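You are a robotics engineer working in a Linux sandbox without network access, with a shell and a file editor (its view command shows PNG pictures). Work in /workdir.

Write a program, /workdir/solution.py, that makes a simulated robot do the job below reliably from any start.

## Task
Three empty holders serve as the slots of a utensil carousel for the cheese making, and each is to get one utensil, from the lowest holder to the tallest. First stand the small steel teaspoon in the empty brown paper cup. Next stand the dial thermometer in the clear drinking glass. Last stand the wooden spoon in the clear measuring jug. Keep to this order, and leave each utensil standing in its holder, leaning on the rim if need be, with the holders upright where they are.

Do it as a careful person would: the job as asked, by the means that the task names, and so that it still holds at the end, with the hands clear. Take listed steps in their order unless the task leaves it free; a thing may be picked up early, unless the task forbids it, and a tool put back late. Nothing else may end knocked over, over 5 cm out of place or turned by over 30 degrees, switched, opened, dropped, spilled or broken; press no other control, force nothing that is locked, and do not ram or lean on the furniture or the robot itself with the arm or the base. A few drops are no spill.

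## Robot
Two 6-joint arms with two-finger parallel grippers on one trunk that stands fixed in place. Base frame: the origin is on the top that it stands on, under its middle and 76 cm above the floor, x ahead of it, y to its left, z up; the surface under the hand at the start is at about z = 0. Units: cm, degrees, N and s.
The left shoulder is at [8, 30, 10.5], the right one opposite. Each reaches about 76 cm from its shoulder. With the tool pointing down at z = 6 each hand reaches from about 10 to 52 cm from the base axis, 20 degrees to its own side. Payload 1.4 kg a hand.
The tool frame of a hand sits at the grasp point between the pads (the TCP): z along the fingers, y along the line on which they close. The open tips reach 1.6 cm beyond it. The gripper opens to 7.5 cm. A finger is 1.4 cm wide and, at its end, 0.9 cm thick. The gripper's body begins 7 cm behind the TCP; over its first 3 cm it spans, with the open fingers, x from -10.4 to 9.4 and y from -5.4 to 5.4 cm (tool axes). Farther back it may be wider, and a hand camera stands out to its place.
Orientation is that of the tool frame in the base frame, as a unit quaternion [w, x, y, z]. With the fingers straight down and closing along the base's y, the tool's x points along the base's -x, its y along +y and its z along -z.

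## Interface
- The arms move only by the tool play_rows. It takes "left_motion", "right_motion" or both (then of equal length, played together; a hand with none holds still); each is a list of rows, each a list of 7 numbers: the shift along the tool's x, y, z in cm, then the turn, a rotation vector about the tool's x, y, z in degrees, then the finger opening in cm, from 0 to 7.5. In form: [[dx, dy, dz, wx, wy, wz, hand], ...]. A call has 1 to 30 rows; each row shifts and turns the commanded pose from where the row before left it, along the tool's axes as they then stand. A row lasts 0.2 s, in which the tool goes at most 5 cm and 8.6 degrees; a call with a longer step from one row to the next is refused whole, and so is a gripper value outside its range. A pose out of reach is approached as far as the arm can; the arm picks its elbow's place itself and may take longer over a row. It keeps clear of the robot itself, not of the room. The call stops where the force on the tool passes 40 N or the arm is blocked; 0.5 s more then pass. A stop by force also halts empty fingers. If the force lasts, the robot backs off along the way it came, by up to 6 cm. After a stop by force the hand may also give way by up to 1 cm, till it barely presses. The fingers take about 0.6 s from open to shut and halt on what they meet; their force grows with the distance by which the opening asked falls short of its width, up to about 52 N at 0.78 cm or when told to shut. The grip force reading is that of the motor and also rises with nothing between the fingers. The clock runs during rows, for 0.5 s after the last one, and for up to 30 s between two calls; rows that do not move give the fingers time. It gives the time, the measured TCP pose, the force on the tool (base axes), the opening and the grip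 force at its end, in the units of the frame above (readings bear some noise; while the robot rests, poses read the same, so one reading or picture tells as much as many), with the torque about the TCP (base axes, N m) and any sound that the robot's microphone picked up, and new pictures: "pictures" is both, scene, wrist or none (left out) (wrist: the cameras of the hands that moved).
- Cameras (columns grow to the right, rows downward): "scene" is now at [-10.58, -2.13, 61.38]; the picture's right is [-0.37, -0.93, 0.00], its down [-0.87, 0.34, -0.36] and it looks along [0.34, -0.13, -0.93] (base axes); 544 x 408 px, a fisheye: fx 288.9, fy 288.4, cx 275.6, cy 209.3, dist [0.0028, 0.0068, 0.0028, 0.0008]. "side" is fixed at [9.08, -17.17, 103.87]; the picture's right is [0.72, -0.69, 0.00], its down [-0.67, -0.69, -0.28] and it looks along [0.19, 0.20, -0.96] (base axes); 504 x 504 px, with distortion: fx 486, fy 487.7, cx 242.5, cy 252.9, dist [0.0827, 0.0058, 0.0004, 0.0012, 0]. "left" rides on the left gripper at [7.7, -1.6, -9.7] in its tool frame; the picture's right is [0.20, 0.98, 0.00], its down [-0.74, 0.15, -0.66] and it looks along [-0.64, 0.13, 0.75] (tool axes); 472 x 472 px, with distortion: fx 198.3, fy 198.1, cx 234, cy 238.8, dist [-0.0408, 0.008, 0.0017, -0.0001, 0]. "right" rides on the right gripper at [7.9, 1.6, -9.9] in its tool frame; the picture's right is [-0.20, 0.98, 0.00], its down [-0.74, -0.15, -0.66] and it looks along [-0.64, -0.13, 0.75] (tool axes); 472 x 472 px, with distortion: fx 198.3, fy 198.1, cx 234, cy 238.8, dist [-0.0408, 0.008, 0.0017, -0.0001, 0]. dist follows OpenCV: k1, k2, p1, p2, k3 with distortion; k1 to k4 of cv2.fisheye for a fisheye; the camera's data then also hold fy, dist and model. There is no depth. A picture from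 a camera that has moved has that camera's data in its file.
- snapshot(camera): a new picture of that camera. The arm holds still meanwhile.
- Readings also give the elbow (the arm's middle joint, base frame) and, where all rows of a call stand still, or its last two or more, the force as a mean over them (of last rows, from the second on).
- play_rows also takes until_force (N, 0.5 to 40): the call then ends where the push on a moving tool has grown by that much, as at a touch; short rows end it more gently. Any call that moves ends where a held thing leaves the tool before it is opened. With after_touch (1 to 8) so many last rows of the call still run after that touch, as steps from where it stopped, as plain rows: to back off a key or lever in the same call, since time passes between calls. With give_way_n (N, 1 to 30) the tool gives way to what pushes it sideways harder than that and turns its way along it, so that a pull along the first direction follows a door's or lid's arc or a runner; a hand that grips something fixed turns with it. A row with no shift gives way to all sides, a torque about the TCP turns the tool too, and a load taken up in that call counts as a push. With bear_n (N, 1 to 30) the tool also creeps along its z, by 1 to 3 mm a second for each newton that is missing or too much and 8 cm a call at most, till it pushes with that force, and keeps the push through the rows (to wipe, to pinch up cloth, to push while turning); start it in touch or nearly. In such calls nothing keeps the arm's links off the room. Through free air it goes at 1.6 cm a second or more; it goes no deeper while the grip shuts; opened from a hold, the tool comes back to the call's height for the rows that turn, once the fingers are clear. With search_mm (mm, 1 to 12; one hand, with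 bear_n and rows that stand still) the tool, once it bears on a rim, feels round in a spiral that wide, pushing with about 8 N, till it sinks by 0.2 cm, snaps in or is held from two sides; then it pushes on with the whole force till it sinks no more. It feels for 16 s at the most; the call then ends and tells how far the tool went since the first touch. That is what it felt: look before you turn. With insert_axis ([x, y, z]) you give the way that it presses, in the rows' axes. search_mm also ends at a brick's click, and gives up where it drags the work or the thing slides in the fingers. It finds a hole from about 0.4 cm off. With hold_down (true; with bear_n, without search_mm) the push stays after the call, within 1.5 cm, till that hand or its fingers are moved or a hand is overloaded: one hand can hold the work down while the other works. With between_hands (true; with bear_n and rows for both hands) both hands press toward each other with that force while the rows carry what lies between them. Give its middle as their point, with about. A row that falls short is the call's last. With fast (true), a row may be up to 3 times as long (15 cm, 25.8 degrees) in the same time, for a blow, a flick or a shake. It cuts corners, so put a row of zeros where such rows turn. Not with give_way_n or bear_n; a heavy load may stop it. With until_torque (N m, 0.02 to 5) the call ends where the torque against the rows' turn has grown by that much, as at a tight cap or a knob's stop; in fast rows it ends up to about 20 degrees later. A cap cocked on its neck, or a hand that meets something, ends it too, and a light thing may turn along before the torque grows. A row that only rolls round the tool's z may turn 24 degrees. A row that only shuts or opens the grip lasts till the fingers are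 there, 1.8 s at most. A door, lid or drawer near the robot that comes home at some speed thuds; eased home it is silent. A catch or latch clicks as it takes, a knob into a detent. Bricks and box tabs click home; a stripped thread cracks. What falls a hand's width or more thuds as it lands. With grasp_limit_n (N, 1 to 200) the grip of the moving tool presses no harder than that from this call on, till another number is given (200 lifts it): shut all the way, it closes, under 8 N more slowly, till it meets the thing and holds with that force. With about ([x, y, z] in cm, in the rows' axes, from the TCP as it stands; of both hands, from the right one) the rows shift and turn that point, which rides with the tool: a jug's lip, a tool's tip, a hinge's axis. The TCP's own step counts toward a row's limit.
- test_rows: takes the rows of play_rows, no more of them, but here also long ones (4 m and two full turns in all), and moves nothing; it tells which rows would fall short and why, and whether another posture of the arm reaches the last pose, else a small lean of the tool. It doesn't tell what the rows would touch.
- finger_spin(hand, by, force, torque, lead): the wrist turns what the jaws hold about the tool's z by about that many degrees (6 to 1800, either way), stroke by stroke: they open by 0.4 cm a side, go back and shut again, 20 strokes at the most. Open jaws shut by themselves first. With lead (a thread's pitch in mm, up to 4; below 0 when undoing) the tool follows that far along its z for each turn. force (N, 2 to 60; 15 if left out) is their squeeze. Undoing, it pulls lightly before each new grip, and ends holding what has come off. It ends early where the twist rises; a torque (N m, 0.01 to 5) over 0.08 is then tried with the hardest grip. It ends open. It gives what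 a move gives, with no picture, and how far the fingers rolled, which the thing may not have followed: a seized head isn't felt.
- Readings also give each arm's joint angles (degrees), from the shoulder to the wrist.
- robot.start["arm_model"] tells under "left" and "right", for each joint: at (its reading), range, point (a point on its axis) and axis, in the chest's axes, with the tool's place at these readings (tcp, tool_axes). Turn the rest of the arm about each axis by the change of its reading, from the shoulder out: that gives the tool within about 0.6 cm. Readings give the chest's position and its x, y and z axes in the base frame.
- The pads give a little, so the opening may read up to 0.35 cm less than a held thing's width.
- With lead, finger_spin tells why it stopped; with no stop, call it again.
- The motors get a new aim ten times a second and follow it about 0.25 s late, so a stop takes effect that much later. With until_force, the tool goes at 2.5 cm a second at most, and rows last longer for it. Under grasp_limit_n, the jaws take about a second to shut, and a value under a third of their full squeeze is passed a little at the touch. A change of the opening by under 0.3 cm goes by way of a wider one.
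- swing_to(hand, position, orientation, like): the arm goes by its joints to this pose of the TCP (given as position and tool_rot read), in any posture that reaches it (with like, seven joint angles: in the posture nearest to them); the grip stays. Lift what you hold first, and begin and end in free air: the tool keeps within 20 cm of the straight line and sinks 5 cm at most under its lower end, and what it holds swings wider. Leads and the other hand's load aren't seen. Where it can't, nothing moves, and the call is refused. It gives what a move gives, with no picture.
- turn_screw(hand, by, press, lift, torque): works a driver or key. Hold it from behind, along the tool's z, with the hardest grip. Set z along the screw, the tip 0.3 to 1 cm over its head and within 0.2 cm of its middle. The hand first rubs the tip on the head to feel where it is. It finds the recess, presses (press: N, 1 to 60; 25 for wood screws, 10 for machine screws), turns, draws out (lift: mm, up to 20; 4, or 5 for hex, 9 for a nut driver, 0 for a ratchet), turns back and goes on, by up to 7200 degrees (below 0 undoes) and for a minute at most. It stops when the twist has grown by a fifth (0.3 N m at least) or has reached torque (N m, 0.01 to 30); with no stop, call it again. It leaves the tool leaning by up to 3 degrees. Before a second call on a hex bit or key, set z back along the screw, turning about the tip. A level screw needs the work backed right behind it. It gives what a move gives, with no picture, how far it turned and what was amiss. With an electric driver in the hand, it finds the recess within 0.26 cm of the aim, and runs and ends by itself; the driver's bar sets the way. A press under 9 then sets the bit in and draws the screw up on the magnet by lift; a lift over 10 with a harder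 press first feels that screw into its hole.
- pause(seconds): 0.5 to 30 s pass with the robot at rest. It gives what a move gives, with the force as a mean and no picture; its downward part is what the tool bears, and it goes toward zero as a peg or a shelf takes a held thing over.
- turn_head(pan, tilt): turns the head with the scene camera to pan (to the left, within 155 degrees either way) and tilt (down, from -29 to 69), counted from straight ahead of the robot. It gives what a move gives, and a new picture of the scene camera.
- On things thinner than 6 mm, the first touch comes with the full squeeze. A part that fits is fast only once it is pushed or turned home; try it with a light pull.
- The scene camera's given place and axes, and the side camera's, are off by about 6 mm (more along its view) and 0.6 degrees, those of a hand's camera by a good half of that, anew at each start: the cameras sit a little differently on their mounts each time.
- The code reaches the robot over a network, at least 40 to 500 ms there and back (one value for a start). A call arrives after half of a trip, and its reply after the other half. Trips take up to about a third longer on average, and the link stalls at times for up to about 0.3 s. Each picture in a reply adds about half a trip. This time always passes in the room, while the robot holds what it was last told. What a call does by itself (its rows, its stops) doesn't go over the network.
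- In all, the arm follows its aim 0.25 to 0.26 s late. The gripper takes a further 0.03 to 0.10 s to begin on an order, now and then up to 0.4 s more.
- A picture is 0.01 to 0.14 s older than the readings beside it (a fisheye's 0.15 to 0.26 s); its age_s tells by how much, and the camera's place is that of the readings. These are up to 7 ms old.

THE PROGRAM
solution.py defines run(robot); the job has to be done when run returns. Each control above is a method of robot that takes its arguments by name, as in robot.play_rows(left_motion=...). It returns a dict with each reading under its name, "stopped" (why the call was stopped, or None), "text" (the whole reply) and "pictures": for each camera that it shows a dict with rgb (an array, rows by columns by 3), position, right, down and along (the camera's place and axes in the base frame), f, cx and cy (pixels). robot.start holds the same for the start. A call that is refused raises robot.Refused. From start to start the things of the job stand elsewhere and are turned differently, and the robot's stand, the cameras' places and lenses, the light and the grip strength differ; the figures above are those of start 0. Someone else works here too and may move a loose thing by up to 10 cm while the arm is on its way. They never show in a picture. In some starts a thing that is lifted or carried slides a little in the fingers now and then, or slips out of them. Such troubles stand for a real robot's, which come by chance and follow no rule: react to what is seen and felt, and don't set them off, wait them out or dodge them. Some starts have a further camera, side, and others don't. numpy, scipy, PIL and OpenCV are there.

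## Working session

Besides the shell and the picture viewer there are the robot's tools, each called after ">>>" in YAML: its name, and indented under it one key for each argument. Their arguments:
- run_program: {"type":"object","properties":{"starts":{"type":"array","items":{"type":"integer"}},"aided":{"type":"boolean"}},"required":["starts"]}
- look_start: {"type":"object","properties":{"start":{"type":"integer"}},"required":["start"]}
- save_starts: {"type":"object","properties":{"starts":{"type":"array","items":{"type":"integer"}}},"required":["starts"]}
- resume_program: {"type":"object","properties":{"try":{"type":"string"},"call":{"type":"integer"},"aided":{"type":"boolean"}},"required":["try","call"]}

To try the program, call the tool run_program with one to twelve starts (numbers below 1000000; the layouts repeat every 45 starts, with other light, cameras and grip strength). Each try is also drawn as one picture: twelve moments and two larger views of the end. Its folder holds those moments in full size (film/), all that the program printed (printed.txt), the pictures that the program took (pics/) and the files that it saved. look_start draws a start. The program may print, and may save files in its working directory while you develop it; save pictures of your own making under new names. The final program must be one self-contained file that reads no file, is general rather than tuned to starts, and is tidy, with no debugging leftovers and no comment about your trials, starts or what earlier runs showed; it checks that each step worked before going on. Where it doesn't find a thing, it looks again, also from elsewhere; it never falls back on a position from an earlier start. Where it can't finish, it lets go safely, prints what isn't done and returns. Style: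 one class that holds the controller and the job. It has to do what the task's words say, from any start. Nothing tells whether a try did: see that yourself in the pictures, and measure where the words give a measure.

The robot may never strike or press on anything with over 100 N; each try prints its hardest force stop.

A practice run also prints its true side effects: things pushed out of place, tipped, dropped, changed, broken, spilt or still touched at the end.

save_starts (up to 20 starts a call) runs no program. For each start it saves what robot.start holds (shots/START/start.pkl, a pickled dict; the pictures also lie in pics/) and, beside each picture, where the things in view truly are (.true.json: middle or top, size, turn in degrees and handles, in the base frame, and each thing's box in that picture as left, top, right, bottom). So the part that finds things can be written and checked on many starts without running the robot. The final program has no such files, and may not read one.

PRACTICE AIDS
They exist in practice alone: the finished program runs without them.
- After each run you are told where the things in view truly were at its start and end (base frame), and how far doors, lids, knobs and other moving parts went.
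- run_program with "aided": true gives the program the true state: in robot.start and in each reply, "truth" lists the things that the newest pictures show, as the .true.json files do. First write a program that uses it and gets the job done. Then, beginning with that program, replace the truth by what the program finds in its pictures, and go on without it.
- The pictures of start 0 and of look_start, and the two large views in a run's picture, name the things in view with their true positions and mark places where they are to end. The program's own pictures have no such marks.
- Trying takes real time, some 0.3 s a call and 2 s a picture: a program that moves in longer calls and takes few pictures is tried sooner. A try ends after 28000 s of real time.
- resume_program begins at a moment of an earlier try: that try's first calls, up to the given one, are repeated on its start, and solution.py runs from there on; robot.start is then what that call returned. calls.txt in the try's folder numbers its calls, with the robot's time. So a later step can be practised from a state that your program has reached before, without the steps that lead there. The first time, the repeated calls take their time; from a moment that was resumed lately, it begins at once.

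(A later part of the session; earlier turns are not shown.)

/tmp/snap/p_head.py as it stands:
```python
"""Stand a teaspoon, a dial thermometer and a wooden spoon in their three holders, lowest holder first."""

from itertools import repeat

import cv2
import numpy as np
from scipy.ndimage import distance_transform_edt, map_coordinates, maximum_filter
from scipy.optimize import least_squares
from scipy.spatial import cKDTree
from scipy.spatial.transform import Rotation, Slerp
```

```bash
cd /workdir/dev; ls; cat build.sh; wc -l p_*.py; cat p_head.py p_kin.py p_model.py
```

```text
HW.pkl
W.pkl
W2.old
an.py
an2.py
an3.py
an4.py
build.sh
c1.py
c2.py
cand.pkl
cand.py
common.py
d1.py
d2.py
d3.py
d4.py
d5.py
d6.py
d7.py
data.py
ds.py
ed.py
ev1.pkl
ev1.py
ev2.pkl
ev2.py
feas.py
feat.pkl
feat.py
fit.py
geo.py
h2.pkl
h2.py
h3.py
hg.py
hmine.pkl
hmine.py
k1.py
k2.py
kin.py
mc.pkl
mc.py
mc2.py
mine.pkl
mine.py
mock.py
old
p_aided.py
p_cal.py
p_dev.py
p_exp.py
p_find.py
p_head.py
p_hold.py
p_job.py
p_kin.py
p_looks.py
p_model.py
p_see.py
park.py
pk.py
pk2.py
pk3.py
pk4.py
pk5.py
plan_test.py
pnp.py
r1.py
r2.py
r3.py
r4.py
r5.py
rods.py
sheet.py
show.py
t1.py
t10.py
t11.py
t12.pkl
t12.py
t13.py
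t14.py
t15.py
t2.py
t3.py
t4.py
t5.py
t6.py
t7.py
t8.py
t9.py
u1.py
u2.py
u3.py
v1.py
v2.py
v3.py
v4.py
v5.py
v6.py
v7.py
v8.py
v9.py
w1.py
x1.py
x2.py
x3.py
x4.py
x5.py
x6.py
x7.py
#!/bin/bash
cd /workdir/dev; cat p_head.py p_kin.py p_model.py p_looks.py p_see.py p_find.py p_hold.py p_cal.py p_job.py > /workdir/solution.py
[ "$1" = dev ] && cat p_dev.py >> /workdir/solution.py
python -m pyflakes /workdir/solution.py 2>/dev/null; wc -l /workdir/solution.py
  146 p_aided.py
   27 p_cal.py
   53 p_dev.py
   40 p_exp.py
   57 p_find.py
   12 p_head.py
  157 p_hold.py
  632 p_job.py
   67 p_kin.py
   15 p_looks.py
  195 p_model.py
  114 p_see.py
 1515 total
"""Stand a teaspoon, a dial thermometer and a wooden spoon in their three holders, lowest holder first."""

from collections import namedtuple
from itertools import product, repeat

import cv2
import numpy as np
from scipy.ndimage import distance_transform_edt, map_coordinates, maximum_filter
from scipy.optimize import least_squares
from scipy.spatial import cKDTree
from scipy.spatial.transform import Rotation, Slerp

UP = np.array([0.0, 0.0, 1.0])
HANDS = ("left", "right")
FOOT = {"left": np.array([6.0, 30.0, 0.0]), "right": np.array([6.0, -30.0, 0.0])}
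SENSE = {"left": np.array([-1, 1, 1, 1, -1, -1]), "right": np.ones(6)}
LIMITS = np.array([[-146, 146], [-86, 116], [20, 172], [-86, 86], [-78, 78], [-116, 116]])
SHOULDER = np.array([2.0, 10.5])
UPPER_ARM, FOREARM, FOREARM_SKEW, WRIST = 26.4, 25.22, -13.76, 7.4
NEAREST_WRIST = 5.5
WRIST_TO_TCP = np.array([4.4, 0.0, 16.63])


def turn(axis, degrees):
    """Rotation matrices about a coordinate axis (0, 1 or 2)."""
    angle = np.radians(np.asarray(degrees, float))
    i, j = (axis + 1) % 3, (axis + 2) % 3
    matrix = np.zeros(angle.shape + (3, 3))
    matrix[..., axis, axis] = 1
    matrix[..., i, i] = matrix[..., j, j] = np.cos(angle)
    matrix[..., j, i] = np.sin(angle)
    matrix[..., i, j] = -np.sin(angle)
    return matrix


def heading(degrees):
    return turn(2, degrees)[..., 0]


def forward(hand, q):
    """Joint centres from the shoulder to the TCP, the wrist's frame and the tool's frame."""
    q = np.asarray(q, float)
    plane = turn(2, q[..., 0])
    upper = plane @ turn(1, q[..., 1])
    fore = plane @ turn(1, q[..., 1] + q[..., 2] + FOREARM_SKEW)
    wrist = plane @ turn(1, q[..., 1] + q[..., 2] + q[..., 3])
    tool = wrist @ turn(0, q[..., 4]) @ turn(2, q[..., 5])
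    steps = [FOOT[hand] + SHOULDER[0] * plane[..., 0] + SHOULDER[1] * UP, UPPER_ARM * upper[..., 2],
             FOREARM * fore[..., 2], WRIST * wrist[..., 2], tool @ WRIST_TO_TCP]
    return np.cumsum(steps, axis=0), wrist, tool


def inverse(hand, position, tool):
    """Joint angles for tool poses, and how many degrees they keep from a limit or from folding over the foot."""
    centre = position - tool @ WRIST_TO_TCP - FOOT[hand]
    yaw = np.degrees(np.arctan2(centre[..., 1], centre[..., 0]))
    local = turn(2, -yaw) @ tool
    pitch = (np.arctan2(local[..., 0, 2], local[..., 2, 2]) + np.pi / 4) % (2 * np.pi) - np.pi / 4
    swing = -np.arcsin(np.clip(local[..., 1, 2], -1, 1))
    roll = np.arctan2(local[..., 1, 0], local[..., 1, 1])
    radius = np.hypot(centre[..., 0], centre[..., 1])
    out = radius - WRIST * np.sin(pitch) - SHOULDER[0]
    up = centre[..., 2] - WRIST * np.cos(pitch) - SHOULDER[1]
    cosine = (out ** 2 + up ** 2 - UPPER_ARM ** 2 - FOREARM ** 2) / (2 * UPPER_ARM * FOREARM)
    bend = np.arccos(np.clip(cosine, -1, 1))
    lift = np.arctan2(out, up) - np.arctan2(FOREARM * np.sin(bend), UPPER_ARM + FOREARM * np.cos(bend))
    elbow = bend - np.radians(FOREARM_SKEW)
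    q = np.stack([yaw, *np.degrees([lift, elbow, pitch - lift - elbow, swing, roll])], -1)
    return q, np.minimum(np.minimum(q - LIMITS[:, 0], LIMITS[:, 1] - q).min(-1), 2 * (radius - NEAREST_WRIST))


def raised(hand, position, tool, lift):
    """A tool pose lifted straight up, and tipped outward as far as the wrist's range asks for."""
    position = position + lift * UP
    for _ in range(6):
        q = inverse(hand, position, tool)[0]
        plane = turn(2, q[..., 0])
        tool = plane @ turn(1, 0.6 * np.minimum(LIMITS[3, 1] - 9 - q[..., 3], 0)) @ np.swapaxes(plane, -1, -2) @ tool
    return position, tool


# Utensils run from the working end (which goes into the holder) to the top end. They are let go at one of
# their leans, with some slack to the rim and a small drop to the holder's floor.
# outline: (distance from the working end, half width); grips: (distance, cost of choosing it);
# shaft: from where to where it can be taken to be moved out of a tight spot;
# bulge: (distance, height) of the bowl or dial next to the shaft; contrast: how much it stands out in a picture.
UTENSILS = {
    "teaspoon": dict(
        length=14.0, balance=5.5, opening=3.4, squeeze=15, held=(0.06, 1.3), leans=(24, 33), slack=3.4, drop=1.6,
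        outline=[(0, 0.3), (0.7, 1.0), (2.2, 1.45), (3.8, 1.1), (4.7, 0.3), (14, 0.5)],
        grips=[(9.3, 0.0), (11.3, 1.0), (7.3, 2.0)], shaft=(5.8, 13.2), bulge=(3.8, 1.4), contrast=0.25),
    "dial thermometer": dict(
        length=24.5, balance=18.0, opening=3.4, squeeze=200, held=(0.08, 0.6), leans=(30, 33), slack=1.6, drop=0.4,
        outline=[(0, 0.2), (19.3, 0.25), (20.3, 1.9), (22, 2.5), (23.7, 1.9), (24.5, 0.4)],
        grips=[(17.3, 0.0), (16.0, 0.3), (14.0, 1.5), (12.0, 3.0)], shaft=(1.5, 18.0), bulge=(19.8, 1.2), contrast=0.12),
    "wooden spoon": dict(
        length=29.9, balance=12.0, opening=4.0, squeeze=200, held=(0.7, 1.5), leans=(14, 22), slack=2.5, drop=0.9,
        outline=[(0, 0.4), (1.2, 1.7), (4, 2.4), (6.8, 1.7), (8.6, 0.5), (29.9, 0.5)],
        grips=[(18.5, 0.0), (21.5, 0.5), (25.0, 1.5), (16.0, 0.8), (12.5, 2.0)], shaft=(10.0, 28.5), bulge=(7.0, 1.6), contrast=0.22),
}
# Holders are cones; floor is the height of the inner bottom.
HOLDERS = {
    "paper cup": dict(height=8.0, rim=5.35, foot=4.7, floor=0.6, tones=(-0.18, -0.18)),
    "drinking glass": dict(height=11.2, rim=4.75, foot=3.6, floor=1.4, tones=(0.0, 0.05)),
    "measuring jug": dict(height=14.5, rim=6.15, foot=4.95, floor=0.5, tones=(0.1, 0.33)),
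}
STEPS = {"teaspoon": "paper cup", "dial thermometer": "drinking glass", "wooden spoon": "measuring jug"}
LYING_HEIGHT = 0.5
FINGER = np.array([[0, 0.4, 1.0, 0.6], [0, 0.6, -0.3, 0.9], [-0.6, 0.9, -1.9, 1.4], [-2.1, 0.9, -1.3, 1.2],
                   [-1, 1.5, -4, 1.9], [-3.7, 1.3, -3.8, 1.6], [-6, 1.2, -5.1, 1.6], [-8.6, 1.0, -5.9, 1.6]])
PALM = np.array([[x, y, -7.7, 2.5] for x in (-8, -4.6, -1.2) for y in (-2.6, 2.6)] + [[-4.4, 0, -12, 3.3]])
CAMERA = np.array([[8.3, 1.7, -10.5, 2.1], [4.8, 1.0, -11.3, 1.2], [1.5, 0.5, -12, 1.3]])
FINGER_SLANT = 36
TILTS = (20, 10, 0, -12, -24)
TIP_BALLS, LINK_BALLS, SELF_LINKS = 6, 11, 7

# A way to take a utensil: the grip with which the open fingers come down, and the one that they have when shut.
Option = namedtuple("Option", "hand approach grip cost")


def unit(vector):
    return vector / np.linalg.norm(vector, axis=-1, keepdims=True)


def utensil_frame(direction, roll=0.0):
    """Axes of a utensil: x towards its working end, z through its underside."""
    across = unit(np.cross(direction, UP))
    return np.stack([direction, across, np.cross(direction, across)], -1) @ turn(0, roll)


def utensil_balls(name, step=1.2):
    """Balls (x, y, z, radius) that cover a utensil in its own frame, the working end at the origin."""
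    spec = UTENSILS[name]
    along = np.linspace(0.3, spec["length"] - 0.3, int(spec["length"] / step) + 1)
    half = np.interp(along, *np.transpose(spec["outline"]))
    radius = np.minimum(half, 0.7)
    return np.array([[-a, side * (h - r), 0, r] for a, h, r in zip(along, half, radius)
                     for side in ((-1, 1) if h > r else (0,))])


def grip_of(distance, tilt, side, twist=0):
    """The tool's place and axes in the utensil's frame; side says which way the tool's x points.

    With a twist the fingers straddle the utensil askew, and turn it on the table as they shut.
    """
    axes = turn(2, twist) @ turn(1, tilt) @ turn(2, 0 if side > 0 else 180)
    reach = (1.6 + 0.7 * abs(np.tan(np.radians(tilt)))) - LYING_HEIGHT / np.cos(np.radians(tilt))
    return np.array([-distance, 0, 0]) - reach * axes[:, 2], axes


def clears_bulge(name, distance, tilt, side):
    """Whether the slanting backs of the fingers pass over a utensil's bowl or dial with this grip."""
    place, height = UTENSILS[name]["bulge"]
    behind = side * (place - distance)
    return behind < 0 or (behind - 0.7) * np.tan(np.radians(FINGER_SLANT - side * tilt)) > height


def grip_options(name, tight=False):
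    """The usual ways to take a utensil, or the further ones that only serve to move it out of a tight spot."""
    spec = UTENSILS[name]
    grips, tilts, twists = spec["grips"], TILTS, (0,)
    if tight:
        grips = [(distance, 2 + abs(distance - spec["balance"]) / 4) for distance in np.linspace(*spec["shaft"], 7)]
        tilts, twists = TILTS + (-35, -45), (0, -28, 28)
    return [Option(hand, grip_of(distance, side * tilt, side, twist), grip_of(distance, side * tilt, side),
                   cost + (min(side * tilt, 0) / 20) ** 2 + (tilt / 40) ** 2 + abs(twist) / 10)
            for hand, (distance, cost), side, tilt, twist in product(HANDS, grips, (1, -1), tilts, twists)
            if clears_bulge(name, distance, side * tilt, side)]


def hand_balls(hand, opening):
    """Balls that cover the gripper in the tool's frame, the fingertips first."""
    finger = FINGER + [0, opening / 2, 0, 0]
    both = np.stack([finger, finger * [1, -1, 1, 1]], 1).reshape(-1, 4)
    return np.vstack([both, PALM, CAMERA * [1, SENSE[hand][0], 1, 1]])


def tool_pose(end, axes, grip):
    """The tool's place and axes with which a grip puts a utensil's working end and axes there."""
    return end + axes @ grip[0], axes @ grip[1]


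def held_pose(position, tool, grip):
    """The working end and the axes of a utensil in a grip."""
    axes = tool @ np.swapaxes(grip[1], -1, -2)
    return position - (axes @ grip[0][..., None])[..., 0], axes


def carried_balls(hand, opening, name=None, grip=None):
    """Balls that cover the gripper and the utensil in it, in the tool's frame."""
    if name is None:
        return hand_balls(hand, opening)
    held = utensil_balls(name, 2.0)
    return np.vstack([hand_balls(hand, opening), np.c_[(held[:, :3] - grip[0]) @ grip[1], held[:, 3]]])


def arm_balls(hand, q, carried):
    """Centres and radii of the balls carried in the tool's frame, followed by those of the arm's links."""
    (shoulder, elbow, knuckle, wrist, tcp), wrist_axes, tool = forward(hand, q)
    crook = elbow + 6.0 * unit(np.cross(knuckle - elbow, wrist_axes[..., 1])) + 0.06 * (knuckle - elbow)
    links = [(wrist, 4.0), (wrist - 5.5 * wrist_axes[..., 0], 4.2), (knuckle, 4.7)]
    links += [(crook + part * (knuckle - crook), 4.5) for part in (0.75, 0.5, 0.25)] + [(crook, 5.0), (elbow, 5.5)]
    links += [(shoulder + part * (elbow - shoulder), 4.3) for part in (0.75, 0.5, 0.25)]
    centres = np.concatenate([tcp[..., None, :] + carried[:, :3] @ np.swapaxes(tool, -1, -2),
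                              np.stack([centre for centre, _ in links], -2)], -2)
    return centres, np.r_[carried[:, 3], [radius for _, radius in links]]


def free_space(centres, radii, tree, grounded=0):
    """The gap from each ball of an arm to the room, the table and the arm itself; the first balls may be grounded."""
    gaps = np.minimum(tree.query(centres, distance_upper_bound=11)[0], 11)
    gaps[..., grounded:] = np.minimum(gaps[..., grounded:], centres[..., grounded:, 2])
    gaps[..., -2:] = 11
    apart = np.linalg.norm(centres[..., :-LINK_BALLS, None, :] - centres[..., None, -SELF_LINKS:, :], axis=-1)
    gaps[..., :-LINK_BALLS] = np.minimum(gaps[..., :-LINK_BALLS], (apart - radii[-SELF_LINKS:]).min(-1))
    return gaps - radii


def hidden_share(eye, points, centres, radii):
    """For each set of balls: the share of the points that an eye sees in line with it."""
    along = (centres - eye) @ np.swapaxes(unit(points - eye), -1, -2)
    missed = np.sum((centres - eye) ** 2, -1, keepdims=True) - along ** 2
    return (missed < (radii[:, None] + 0.8) ** 2).any(-2).mean(-1)


def cone_points(centre, spec, step=0.8):
    """Points on the wall of a holder."""
    ring = heading(np.linspace(0, 360, int(2 * np.pi * spec["rim"] / step), endpoint=False))
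    rise = np.linspace(0, 1, int(spec["height"] / step) + 2)[:, None, None]
    return (centre + (spec["foot"] + (spec["rim"] - spec["foot"]) * rise) * ring + spec["height"] * rise * UP).reshape(-1, 3)


def utensil_points(name, end, axes):
    balls = utensil_balls(name)
    return ball_points(end + balls[:, :3] @ axes.T, balls[:, 3])


def ball_points(centres, radii):
    """Points on the surfaces of balls."""
    directions = unit(np.array([d for d in np.ndindex(3, 3, 3) if d != (1, 1, 1)]) - 1.0)
    return (centres[:, None] + radii[:, None, None] * directions).reshape(-1, 3)


def jug_handle(centre, yaws):
    """For each direction, points along the jug's handle, which reaches out at the top and hangs down."""
    out, height = np.transpose([(7, 13), (8.3, 13), (9.2, 12), (9.4, 10.5), (9.4, 9), (9.3, 7.5), (9.2, 6), (9.2, 4.7)])
    return centre + out[:, None] * heading(yaws)[:, None] + height[:, None] * UP


def lying(name, place):
    """The working end and the axes of a utensil that lies on the table at (x, y, yaw)."""
    direction = heading(place[..., 2])
    return place * [1, 1, 0] + LYING_HEIGHT * UP + UTENSILS[name]["length"] / 2 * direction, utensil_frame(direction)


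def leaning(holder, azimuth, foothold=None):
    """The working end and the axes of a utensil on a holder's rim, from the holder's middle.

    The utensil points down towards the azimuth. It stands at a foothold (a complex number), or else near the wall.
    """
    spec = HOLDERS[holder]
    if foothold is None:
        foothold = (spec["foot"] - 1) * np.exp(1j * np.radians(azimuth))
    end = np.stack(np.broadcast_arrays(foothold.real, foothold.imag, spec["floor"] + 0.2), -1)
    return end, utensil_frame(unit(end - (spec["height"] * UP - (spec["rim"] - 0.5) * heading(azimuth))))


def stand_balls():
    """Centres and radii of balls that cover the head, its leaning mast and the feet of both arms."""
    balls = [(0, 0, 1.5, 4.7), (0, 0, 5.5, 3.7), (-15, 0, 62, 10)] + [(2.4 - 0.3 * z, 0, z, 2.5) for z in range(9, 55, 3)]
    for x, y, _ in FOOT.values():
        balls += [(x, y, 3, 4.8), (x, y, 9, 5.5)]
        balls += [(x + dx, y + dy, -0.2, 1.8) for dx in (-2.2, 0, 2.2) for dy in np.linspace(-8.5, 8.5, 8)]
    return np.array(balls)[:, :3], np.array(balls)[:, 3]
```

```bash
cd /workdir/dev; cat p_job.py
```

```text
PARK = np.array([4.0, -42, 100, 18, 0, 0])
HEAD_TILT = 55
LIFTS = (17.0, 9.5, 4.0)
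CRUISE_FLOOR = 13.0
RIM_CLEARANCE = 4.0
ROLLS = (0, -20, 20, -45, 45, -70, 70, -100, 100)
REGRIP_COST = 3.0
SURE, LIKELY = 0.72, 0.58
STANDING = 1.0
ALARM = 0.45
ATTEMPTS = 20


class UtensilJob:
    """Finds the things, plans and moves both arms, and checks each step."""

    def __init__(self, robot):
        self.robot = robot
        self.now = robot.start
        self.random = np.random.default_rng(0)
        self.opening = {hand: 7.5 for hand in HANDS}
        self.stand = ball_points(*stand_balls())
        self.mount = np.zeros(6)
        self.pan = 0.0
        self.view = None
        self.where = {}
        self.standing = {}
        self.clutter = np.full((1, 1, 1), 20.0)
        self.held = None
        self.misses, self.blocked = [], []
        self.alarm, self.calm = 0.0, ALARM

    # Readings

    def joints(self, hand):
        reading = np.array(self.now[hand + "_joint angles"])[[0, 1, 3, 4, 5, 6]]
        return (reading - [0, 0, 0, 0, 90, 0]) * SENSE[hand]

    def pose(self, hand):
        w, x, y, z = self.now[hand + "_tool_rot"]
        return np.array(self.now[hand + "_position"], float), Rotation.from_quat([x, y, z, w]).as_matrix()

    def carried(self, hand):
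        """The balls of a hand, and of what it holds, in the tool's frame."""
        load = self.held[1:] if self.held and self.held[0] == hand else ()
        return carried_balls(hand, self.now[hand + "_grip_width"], *load)

    def holds(self, hand, name):
        thinnest, thickest = UTENSILS[name]["held"]
        return thinnest < self.now[hand + "_grip_width"] < thickest

    # The room

    def surface(self, name):
        """Points on a thing where it was last seen."""
        if name in HOLDERS:
            return cone_points(self.where[name], HOLDERS[name])
        if name not in self.standing:
            return utensil_points(name, *lying(name, self.where[name]))
        end, axes = self.standing[name]
        return utensil_points(name, self.where[STEPS[name]] + end, axes)

    def things(self, without=None):
        """Points on the robot's stand and on the things of the job."""
        return np.vstack([self.stand] + [self.surface(name) for name in [*self.where, *self.standing] if name != without])

    def obstacles(self, hand, without=None):
        """A search tree over points on everything known that this hand has to keep clear of."""
        other = HANDS[1 - HANDS.index(hand)]
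        arm = ball_points(*arm_balls(other, self.joints(other), self.carried(other)))
        return cKDTree(np.vstack([self.things(without), arm]))

    def clutter_gaps(self, centres, radii):
        return map_coordinates(self.clutter, np.moveaxis(centres - CLUTTER_CORNER, -1, 0), order=1, mode="nearest") - radii

    # Choice of grips and poses

    def rate(self, hand, poses, carried, tree, wanted, grounded=0):
        """The cost of each candidate, given as a list of (positions, axes) that it has to pass."""
        solved = [inverse(hand, *pose) for pose in poses]
        spare = np.min([margin for _, margin in solved], 0)
        cost = np.where(spare > 2, (np.maximum(11 - spare, 0) / 5) ** 2, np.inf)
        crowding = np.zeros((2, len(cost)))
        wanted = np.r_[wanted, np.full(LINK_BALLS, 3.0)]
        for q, _ in solved:
            live = np.isfinite(cost)
            centres, radii = arm_balls(hand, q[live], carried)
            gaps = free_space(centres, radii, tree, grounded)
            cost[live] += np.where(gaps.min(-1) > 0.2, 0, np.inf)
            lacks = [(wanted - gaps).max(-1), (wanted - self.clutter_gaps(centres, radii))[:, :-SELF_LINKS].max(-1)]
            crowding[:, live] = np.maximum(crowding[:, live], lacks)
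        return cost + crowding[0] ** 2 + 0.4 * crowding[1] ** 2

    def rate_picks(self, hand, name, grip, places, tree):
        position, tool = tool_pose(*lying(name, places), grip)
        carried = hand_balls(hand, UTENSILS[name]["opening"])
        wanted = np.where(np.arange(len(carried)) < TIP_BALLS, 1.8, 3.0)
        poses = [(position, tool)] + [raised(hand, position, tool, lift) for lift in LIFTS[::-1]]
        return self.rate(hand, poses, carried, tree, wanted, TIP_BALLS + 6)

    def rate_leanings(self, name, azimuth):
        """The cost of a utensil coming to rest in the way of the others and of their holders."""
        end, axes = leaning(STEPS[name], azimuth)
        tops = self.where[STEPS[name]] + end - UTENSILS[name]["length"] * axes[..., 0]

        def crowding(points, wanted, dimensions):
            return np.maximum(wanted - cKDTree(points[:, :dimensions]).query(tops[:, :dimensions])[0], 0) ** 2

        cost = np.zeros(len(tops))
        for other in set(STEPS) - {name}:
            if other in self.standing:
                cost += crowding(self.surface(other), 7, 3) / 4
            elif tops[0, 2] > CRUISE_FLOOR:
                cost += crowding(self.where[STEPS[other]][None], 16, 2) / 10
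                cost += crowding(self.surface(other), 12, 2) / 25 if other in self.where else 0
        return cost

    def rate_sight(self, hand, name, end, axes, grip):
        """The cost of the head seeing a held utensil, the plane in which it pivots, or its holder badly."""
        eye, (position, tool) = self.view["position"], tool_pose(end, axes, grip)
        arm = arm_balls(hand, inverse(hand, position, tool)[0], hand_balls(hand, 1.5))
        shaft = end[:, None] - np.array([-1.5, 0, 1.5, 3, 5])[:, None] * axes[:, None, :, 0]
        wall = cone_points(self.where[STEPS[name]], HOLDERS[STEPS[name]], 6.0)
        edge_on = np.maximum(1 - np.abs((tool[..., 1] * unit(end - eye)).sum(-1)) / 0.6, 0)
        overhang = min(abs(grip[0][0] + UTENSILS[name]["balance"]) / 3, 1)
        return 6 * hidden_share(eye, shaft, *arm) + 2.5 * hidden_share(eye, wall, *arm) + (1 + 2 * overhang) * edge_on

    def best_insertion(self, hand, name, grip, tree):
        """The cost of the best way into a utensil's holder, the axes of the utensil, and its working end above and inside."""
        utensil, holder, centre = UTENSILS[name], HOLDERS[STEPS[name]], self.where[STEPS[name]]
        azimuths = np.arange(0, 360, 12.0)
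        azimuth, lean, roll = np.reshape(np.meshgrid(azimuths, utensil["leans"], ROLLS, indexing="ij"), (3, -1))
        run = np.tan(np.radians(lean))[:, None]
        axes = utensil_frame(unit(run * heading(azimuth) - UP), roll)
        depth = holder["height"] - holder["floor"] - utensil["drop"]
        foothold = (depth * run - holder["rim"] + utensil["slack"]) * heading(azimuth)
        inside = centre + foothold + (holder["height"] - depth) * UP
        above = centre + foothold / 2 + (holder["height"] + RIM_CLEARANCE) * UP
        poses = [tool_pose(end, axes, grip) for end in (inside, (inside + above) / 2, above)]
        carried = carried_balls(hand, 1.5, name, grip)
        wanted = np.where(np.arange(len(carried)) < len(hand_balls(hand, 0)), 3.0, 0.8)
        cost = self.rate(hand, poses, carried, tree, wanted) + (roll / 70) ** 2
        cost += np.repeat(self.rate_leanings(name, azimuths), len(cost) // len(azimuths))
        for tool in self.blocked:
            cost += 2.0 * ((poses[0][1] * tool).sum((1, 2)) > 2.8)
        live = np.isfinite(cost)
        cost[live] += self.rate_sight(hand, name, above[live], axes[live], grip)
        best = np.argmin(cost)
        return cost[best], axes[best], above[best], inside[best]

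    def room(self, name, end, axes):
        """The gap from a utensil, lying in each of these poses, to anything beside or over it."""
        balls = utensil_balls(name, 2.0)
        centres = end[:, None] + balls[:, :3] @ np.swapaxes(axes, 1, 2)
        gaps = [cKDTree(self.things(name)[:, :2]).query(centres[..., :2])[0]]
        gaps += [np.linalg.norm((centres - self.where[holder])[..., :2], axis=-1) - spec["rim"] for holder, spec in HOLDERS.items()]
        gaps += [self.clutter_gaps(centres + height * UP, 0) for height in (0, 5)]
        return (np.array(gaps) - balls[:, 3]).min((0, 2))

    def free_places(self, name):
        """Places on the table with room for a utensil, and the cost of having little of it."""
        places = np.mgrid[12:45:4, -60:61:5, 0:360:30].reshape(3, -1).T.astype(float)
        room = self.room(name, *lying(name, places))
        return places[room > 1.5], 0.2 * np.maximum(5.5 - room[room > 1.5], 0)

    def rate_option(self, name, option, tree):
        """The cost of taking a utensil from where it lies, with regard to the ways that have missed it before."""
        hand, approach, grip, _ = option
        here = self.where[name][None]
        cost = self.rate_picks(hand, name, approach, here, tree)[0]
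        if np.isfinite(cost):
            room = self.room(name, *held_pose(*tool_pose(*lying(name, here), approach), grip))[0]
            cost += (4 * min(room + 0.3, 0)) ** 2 if room > 0 or np.allclose(approach[1], grip[1]) else np.inf
        for missed in self.misses:
            alike = np.trace(approach[1].T @ missed.approach[1]) > 2.9
            cost += (hand == missed.hand) * (1 + 2 * alike) + 1.5 * (abs(grip[0][0] - missed.grip[0][0]) < 1.2)
        return cost

    def choose(self, name):
        """The way to take a utensil, and a place to lay it down first where none leads well into the holder."""
        trees = {hand: self.obstacles(hand, name) for hand in HANDS}
        options = grip_options(name)
        pick = np.array([self.rate_option(name, option, trees[option.hand]) for option in options])
        setting = np.array([cost + self.best_insertion(hand, name, grip, trees[hand])[0] for hand, _, grip, cost in options])
        cost, choice = (pick + setting).min(), (options[np.argmin(pick + setting)], None)
        if pick.min() > 2 * REGRIP_COST:
            further = grip_options(name, tight=True)
            options += further
            pick = np.r_[pick, [self.rate_option(name, option, trees[option.hand]) for option in further]]
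            setting = np.r_[setting, np.full(len(further), np.inf)]
        if cost > setting.min() + pick.min() + REGRIP_COST:
            places, tightness = self.free_places(name)
            pick += [0.4 * option.cost for option in options]
            useful = np.flatnonzero((setting < setting.min() + 1.5) | (pick < pick.min() + 1.5))
            there = np.array([self.rate_picks(options[k].hand, name, options[k].grip, places, trees[options[k].hand]) for k in useful])
            first, second = pick[useful, None] + there, there + setting[useful, None]
            total = first.min(0) + second.min(0) + tightness + REGRIP_COST
            total += 0.01 * np.linalg.norm((places - self.where[name])[:, :2], axis=1)
            best = np.argmin(total)
            if total[best] < cost:
                cost, choice = total[best], (options[useful[np.argmin(first[:, best])]], places[best])
        self.note("choose", cost=cost, pick=pick.min(), setting=setting.min(), direct=(pick + setting).min())
        if not np.isfinite(cost):
            raise RuntimeError(f"no hand can bring the {name} into the {STEPS[name]}")
        return choice

    # Paths

    def route(self, hand, goal, climb):
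        """A joint path to a goal whose free space grows by climb for each cm from either end; None if there is none."""
        carried, tree = self.carried(hand), self.obstacles(hand)
        ends = np.array([self.joints(hand), goal])

        def room(q):
            centres, radii = arm_balls(hand, q, carried)
            outer = np.arange(len(radii)) < len(radii) - SELF_LINKS
            loose = np.where(outer, [self.clutter_gaps(centres, radii), centres[..., 2] - radii - CRUISE_FLOOR], 9)
            return centres, np.concatenate([[free_space(centres, radii, tree)], loose if climb > 0 else loose[:0]])

        def line(a, b):
            return np.linspace(a, b, int(np.abs(b - a).max() / 2) + 2)

        def clear(a, b):
            q = line(a, b)
            centres, gaps = room(q)
            gone = np.linalg.norm(centres[:, None] - end_centres, axis=-1)
            needed = np.minimum((np.minimum(end_gaps, 3)[:, None] - 0.3 + climb * gone).min(2), 4.0)
            wrist = forward(hand, q)[0][3] - FOOT[hand]
            return (gaps >= needed).all() and ((wrist * heading(q[:, 0])).sum(1) > NEAREST_WRIST).all()

        end_centres, end_gaps = room(ends)
        if clear(*ends):
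            return line(*ends)
        low = np.maximum(ends.min(0) - [25, 45, 35, 45, 35, 45], LIMITS[:, 0] + 3)
        high = np.minimum(ends.max(0) + [25, 25, 35, 35, 35, 45], LIMITS[:, 1] - 3)
        branches = [[[ends[0]]], [[ends[1]]]]
        for attempt in range(1500):
            mine, theirs = branches[attempt % 2], branches[1 - attempt % 2]
            aim = self.random.uniform(low, high)
            near = min(mine, key=lambda path: np.linalg.norm(path[-1] - aim))
            step = near[-1] + (aim - near[-1]) * min(1, self.random.uniform(8, 50) / np.linalg.norm(aim - near[-1]))
            if clear(near[-1], step):
                mine.append(near + [step])
                meet = min(theirs, key=lambda path: np.linalg.norm(path[-1] - step))
                if clear(step, meet[-1]):
                    path = (mine[-1] + meet[::-1])[::-1 if attempt % 2 else 1]
                    break
        else:
            return None
        path = np.vstack([line(a, b)[:-1] for a, b in zip(path, path[1:])] + [ends[1:]])
        for _ in range(60):
            i, j = np.sort(self.random.integers(len(path), size=2))
            if j - i > 3 and clear(path[i], path[j]):
                path = np.vstack([path[:i], line(path[i], path[j]), path[j + 1:]])
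        return path

    # Motion

    def rows_along(self, hand, positions, tools, stride):
        """Rows that lead from the present pose through closely spaced poses, easing in and out."""
        here, axes = self.pose(hand)
        positions, tools = np.vstack([here, positions]), Rotation.from_matrix(np.vstack([axes[None], tools]))
        steps = np.maximum(np.linalg.norm(np.diff(positions, axis=0), axis=1),
                           np.degrees((tools[:-1].inv() * tools[1:]).magnitude()) / 1.72)
        along = np.r_[0, np.cumsum(steps + 1e-6)]
        count = int(np.ceil(along[-1] / stride)) + 1
        pace = np.minimum(np.minimum(np.arange(count), np.arange(count)[::-1]) + 1, 2)
        marks = np.minimum(np.r_[0, np.cumsum(pace)] / pace.sum() * along[-1], along[-1])
        positions = np.stack([np.interp(marks, along, column) for column in positions.T], 1)
        tools = Slerp(along, tools)(marks)
        shifts = tools[:-1].inv().apply(np.diff(positions, axis=0))
        turns = (tools[:-1].inv() * tools[1:]).as_rotvec(degrees=True)
        return np.c_[shifts, turns, np.full(count, self.opening[hand])]

    def play(self, hand, rows, **options):
        """Play rows; tells whether they ran to their end."""
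        for first in range(0, len(rows), 30):
            self.now = self.robot.play_rows(**{hand + "_motion": np.asarray(rows[first:first + 30]).tolist()}, **options)
< truncated lines 281-319 >
...lf.travel(hand, goal):
                return
        raise RuntimeError(f"the {hand} arm is held up")

    def touch_down(self, hand, position, tool):
        """Lower the fingertips until they meet the table; tells whether that happened at the expected height."""
        if not self.slide(hand, position + 1.0 * UP, tool, 1.5):
            return False
        self.slide(hand, position - 1.5 * UP, tool, 0.3, until_force=7)
        return self.pose(hand)[0][2] < position[2] + 1.2

    # Looking

    def view_of(self, picture):
        balls = [stand_balls()]
        balls += [arm_balls(hand, self.joints(hand), hand_balls(hand, self.now[hand + "_grip_width"])) for hand in HANDS]
        return study(picture, *(np.concatenate(part) for part in zip(*balls)))

    def look(self, hand="left", pictures="scene"):
        """Take new pictures with the robot at rest; gives the head's view."""
        self.set_fingers(hand, self.opening[hand], pictures=pictures)
        return self.view_of(remounted(self.now["pictures"]["scene"], self.mount))

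    def past_load(self, view):
        """A view without the utensil that is being held."""
        if self.held is None:
            return view
        hand, name, grip = self.held
        return without(view, [utensil_points(name, *held_pose(*self.pose(hand), grip))])

    def wrist_view(self, hand):
        """The hand's last picture, at about the scale at which the head sees the table."""
        picture = self.now["pictures"][hand]
        position, tool = self.pose(hand)
        balls = hand_balls(hand, self.now[hand + "_grip_width"])[:-len(CAMERA)]
        picture = shrunk(picture, min(1.0, 5.5 * picture["position"][2] / picture["f"]))
        return study(picture, position + balls[:, :3] @ tool.T, balls[:, 3])

    def turn_head(self, pan):
        self.now = self.robot.turn_head(pan=float(pan), tilt=HEAD_TILT)

    def other_views(self):
        """Views from elsewhere, for things that the head's usual view doesn't show."""
        for pan in (30, -20):
            self.turn_head(self.pan + pan)
            yield self.look()
        self.turn_head(self.pan)
        for swing in (30, -25):
            for hand in HANDS:
                self.park(hand, swing)
            yield self.look()
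        if "side" in self.robot.start["pictures"]:
            yield self.view_of(self.robot.snapshot(camera="side")["pictures"]["side"])

    def find(self, view, name):
        """The score and the place of the best match for a holder, or for a utensil lying on the table."""
        view = self.past_load(view)
        score, place = refine(view, name, self.where[name]) if name in self.where else (0, None)
        if score < SURE + 0.1:
            if name in HOLDERS:
                score, place = locate_holder(view, name)
            else:
                others = [other for other in self.where if other != name] + list(self.standing)
                score, place = locate_utensil(without(view, map(self.surface, others)), name, self.where["drinking glass"])
        self.note("find", name=name, score=score, place=place)
        confirmed = name in self.where and np.linalg.norm((place - self.where[name])[:2]) < 1.5
        return score + 0.15 * confirmed, place

    def seek(self, name):
        """Note where a thing is, looking from elsewhere if it neither shows clearly nor stands in a holder."""
        matches = [self.find(self.view, name)]
        if matches[0][0] < SURE and name not in self.standing:
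            for view in self.other_views():
                matches.append(self.find(view, name))
                if matches[-1][0] > SURE:
                    break
            self.turn_head(self.pan)
            self.view = self.clear_view()
        score, best = max(matches, key=lambda match: match[0])
        if score > (SURE if name in self.standing else LIKELY):
            self.where[name] = next(place for _, place in matches if np.abs(place - best).max() < 3)
            self.standing.pop(name, None)
        elif name in HOLDERS:
            raise RuntimeError(f"the {name} is nowhere to be seen")
        else:
            self.where.pop(name, None)

    def clear_view(self):
        for hand in HANDS:
            self.park(hand)
        return self.look()

    def check_standing(self, name, before, old_centre):
        """Note whether, and how, a utensil that has left the hand shows in its holder, which was empty before."""
        centre, rim = self.where[STEPS[name]], HOLDERS[STEPS[name]]["height"] * UP
        shift = project(self.view, centre + rim) - project(self.view, old_centre + rim)
        pose, evidence = seen_leaning(changes(before, self.view, shift), name, centre, self.random)
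        self.note("standing", name=name, evidence=evidence, end=centre + pose[0], axis=pose[1][:, 0])
        self.standing.pop(name, None)
        if evidence > STANDING:
            self.standing[name] = pose

    def survey(self, taken=None):
        """Park the arms and find the holders, the utensils, and what else is in the way; taken has left the table."""
        before, old = self.view, dict(self.where)
        self.view = self.clear_view()
        for name in HOLDERS:
            self.seek(name)
        if taken and not self.held:
            self.check_standing(taken, before, old[STEPS[taken]])
        for name in reversed(UTENSILS):
            if not (self.held and name == taken):
                self.seek(name)
        if all(np.linalg.norm((self.where.get(name, np.inf) - place)[:2]) < 1.5 for name, place in old.items()):
            self.calm = self.alarm + 0.1 if self.alarm > self.calm else self.calm
        self.alarm = 0.0
        known = [self.surface(name) for name in [*self.where, *self.standing]]
        handles = possible_handles(self.view, self.where["measuring jug"])
        self.clutter = clutter_distances(self.past_load(self.view), known, handles)

    def disturbed(self, view, names):
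        """Whether one of these things seems to have been moved since the last survey."""
        view = self.past_load(view)
        views = cut_down(self.view, view["shown"]), cut_down(view, self.view["shown"])
        shifts = [shift_of(*views, name, self.where[name]) for name in names]
        self.note("shifts", names=names, shifts=shifts)
        self.alarm = max(shifts)
        return self.alarm > self.calm

    def line_up(self, hand, name, place, grip):
        """A lying utensil's place as the hand's camera has it, shifted only across its length; None if it is gone."""
        score, seen = match_utensil(self.wrist_view(hand), name, around(place, 3.0), place[2] + np.arange(-10, 10.1), 0.15, 0.0)
        reach = UTENSILS[name]["length"] / 2 + grip[0][0]
        spot, across = place + reach * heading(place[2]), heading(seen[2] + 90)
        spot += across * ((seen - spot) @ across)
        self.note("line_up", score=score, seen=seen, place=place)
        return np.r_[(spot - reach * heading(seen[2]))[:2], seen[2]] if score > 0.3 else None

    # Steps

    def come_down(self, hand, name, place, grip):
        """Approach a place on the table in legs, looking before each; gives the place to touch down at, or None."""
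        empty = self.held is None
        for lift in LIFTS:
            pose = raised(hand, *tool_pose(*lying(name, place), grip), lift)
            if not (self.travel(hand, inverse(hand, *pose)[0]) if lift == LIFTS[0] else self.slide(hand, *pose)):
                return None
            if self.disturbed(self.look(hand, "both"), [*HOLDERS, name] if empty else [*HOLDERS]):
                return None
            if empty and lift != LIFTS[0]:
                place = self.line_up(hand, name, place, grip)
                if place is None:
                    return None
        return place

    def pick_up(self, name, option):
        """Take a lying utensil and lift it; tells whether the fingers got hold of it."""
        hand, approach, grip, _ = option
        self.opening[hand] = UTENSILS[name]["opening"]
        place, taken = self.come_down(hand, name, self.where[name], approach), False
        if place is not None:
            position, tool = tool_pose(*lying(name, place), approach)
            self.slide(hand, *raised(hand, position, tool, LIFTS[-1]))
            if self.touch_down(hand, position, tool) and not self.disturbed(self.look(hand), [name]):
                self.play(hand, [[*(-0.4 * UP @ tool), 0, 0, 0, self.opening[hand]]])
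                shut = any(self.set_fingers(hand, 0.0, grasp_limit_n=UTENSILS[name]["squeeze"]) for _ in range(3))
                taken = shut and self.holds(hand, name)
                self.note("gripped", name=name, hand=hand, target=position)
                if taken:
                    self.view = without(self.view, [self.surface(name)])
                    del self.where[name]
                    self.held = hand, name, grip
                    self.slide(hand, *raised(hand, position, tool, LIFTS[-1]), 1.5)
                else:
                    self.set_fingers(hand, UTENSILS[name]["opening"])
        if not taken and self.alarm <= self.calm:
            self.misses.append(option)
        self.rise(hand)
        return taken

    def lay_down(self, place=None):
        """Lay the held utensil at a place on the table, or else at one of the easiest."""
        hand, name, grip = self.held
        if place is None:
            places, tightness = self.free_places(name)
            cost = tightness + self.rate_picks(hand, name, grip, places, self.obstacles(hand)) + self.random.random(len(places))
            if not np.isfinite(cost).any():
                raise RuntimeError(f"there is no place to lay the {name} down")
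            place = places[np.argmin(cost)]
        if self.come_down(hand, name, place, grip) is not None:
            self.touch_down(hand, *tool_pose(*lying(name, place), grip))
            if self.held:
                self.release()
        self.rise(hand)

    def aim(self):
        """Bring the held utensil over its holder, allowing for how the head sees it hang.

        Gives its axes and its working end above and inside the holder, or None if that has to be begun anew.
        """
        hand, name, grip = self.held
        way = None
        for _ in range(6):
            if way is None:
                cost, *way = self.best_insertion(hand, name, grip, self.obstacles(hand))
                self.note("insertion", cost=cost, way=way)
                if not np.isfinite(cost):
                    break
                if not self.travel(hand, inverse(hand, *tool_pose(way[1], way[0], grip))[0]):
                    return None
            view = self.look(hand)
            if not self.held:
                return None
            slip, evidence = seen_slip(changes(self.view, view), name, *self.pose(hand), grip, self.random)
            self.note("slip", slip=slip, evidence=evidence)
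            self.held = hand, name, slipped(grip, slip)
            if self.disturbed(view, [*HOLDERS]):
                self.held = hand, name, grip
                return None
            grip = self.held[2]
            position, tool = tool_pose(way[1], way[0], grip)
            miss = np.linalg.norm(held_pose(*self.pose(hand), grip)[0] - way[1])
            if abs(slip[3]) > 8 or miss > 3.5 or inverse(hand, *tool_pose(way[2], way[0], grip))[1] < 1:
                way = None
            elif not self.slide(hand, position, tool, 1.0):
                self.blocked.append(tool)
                return None
            elif miss < 1.3:
                return way
        self.lay_down()

    def set_in(self):
        """Stand the held utensil in its holder, unless something turns out to be amiss."""
        way = self.aim()
        if way is None:
            return
        (hand, name, grip), (axes, above, inside) = self.held, way
        position, tool = tool_pose(inside, axes, grip)
        if self.slide(hand, position + 2.0 * UP, tool, 1.2):
            self.slide(hand, position, tool, 0.5, until_force=8)
            self.note("inside", name=name, hand=hand, target=position, end=inside, axes=axes)
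            if not self.disturbed(self.look(hand), [STEPS[name]]):
                self.held = None
        if self.held:
            self.blocked.append(tool)
            self.slide(hand, *tool_pose(above, axes, grip))
            return
        self.set_fingers(hand, 1.8)
        self.set_fingers(hand, 4.5)
        position, tool = self.pose(hand)
        self.slide(hand, position - 4 * tool[:, 2] + 1.0 * UP, tool)
        self.standing[name] = leaning(STEPS[name], np.degrees(np.arctan2(axes[1, 0], axes[0, 0])))

    def begin(self):
        """Clear the view, learn how the head's camera sits, and turn it to the middle of the holders."""
        for hand in HANDS:
            self.rise(hand)
            self.park(hand)
        self.turn_head(0)
        self.look()
        self.mount = mount_error(self.now["pictures"]["scene"])
        self.survey()
        self.pan = 0.8 * np.degrees(np.arctan2(self.where["drinking glass"][1], 55))
        self.turn_head(self.pan)

    def work(self):
        """Go through the steps in their order; each try at one ends with a survey that tells how things stand."""
        self.begin()
        self.survey()
        for _ in range(ATTEMPTS):
            name = next((name for name in STEPS if name not in self.standing), None)
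            if name is None:
                return
            taken, place = self.held is not None, None
            if not taken:
                if name not in self.where:
                    raise RuntimeError(f"the {name} is nowhere to be seen")
                option, place = self.choose(name)
                taken = self.pick_up(name, option)
            if self.held and place is not None:
                self.lay_down(place)
            elif self.held:
                self.set_in()
            self.survey(name if taken else None)
            if name in self.standing:
                self.misses, self.blocked, self.calm = [], [], ALARM
        raise RuntimeError("too many attempts have failed")

    def let_go(self):
        """Lay down what is held, and take the hands away."""
        for _ in range(3):
            if self.held:
                self.calm = np.inf
                self.lay_down()
        for hand in HANDS:
            self.rise(hand)
            self.park(hand)

    def note(self, tag, **values):
        pass

    def run(self):
        for stage in (self.work, self.let_go):
            try:
                stage()
            except (RuntimeError, self.robot.Refused) as reason:
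                print(f"Stopped: {reason}.")
        for name, holder in STEPS.items():
            if name not in self.standing:
                print(f"Not done: the {name} does not stand in the {holder}.")


def run(robot):
    UtensilJob(robot).run()
```

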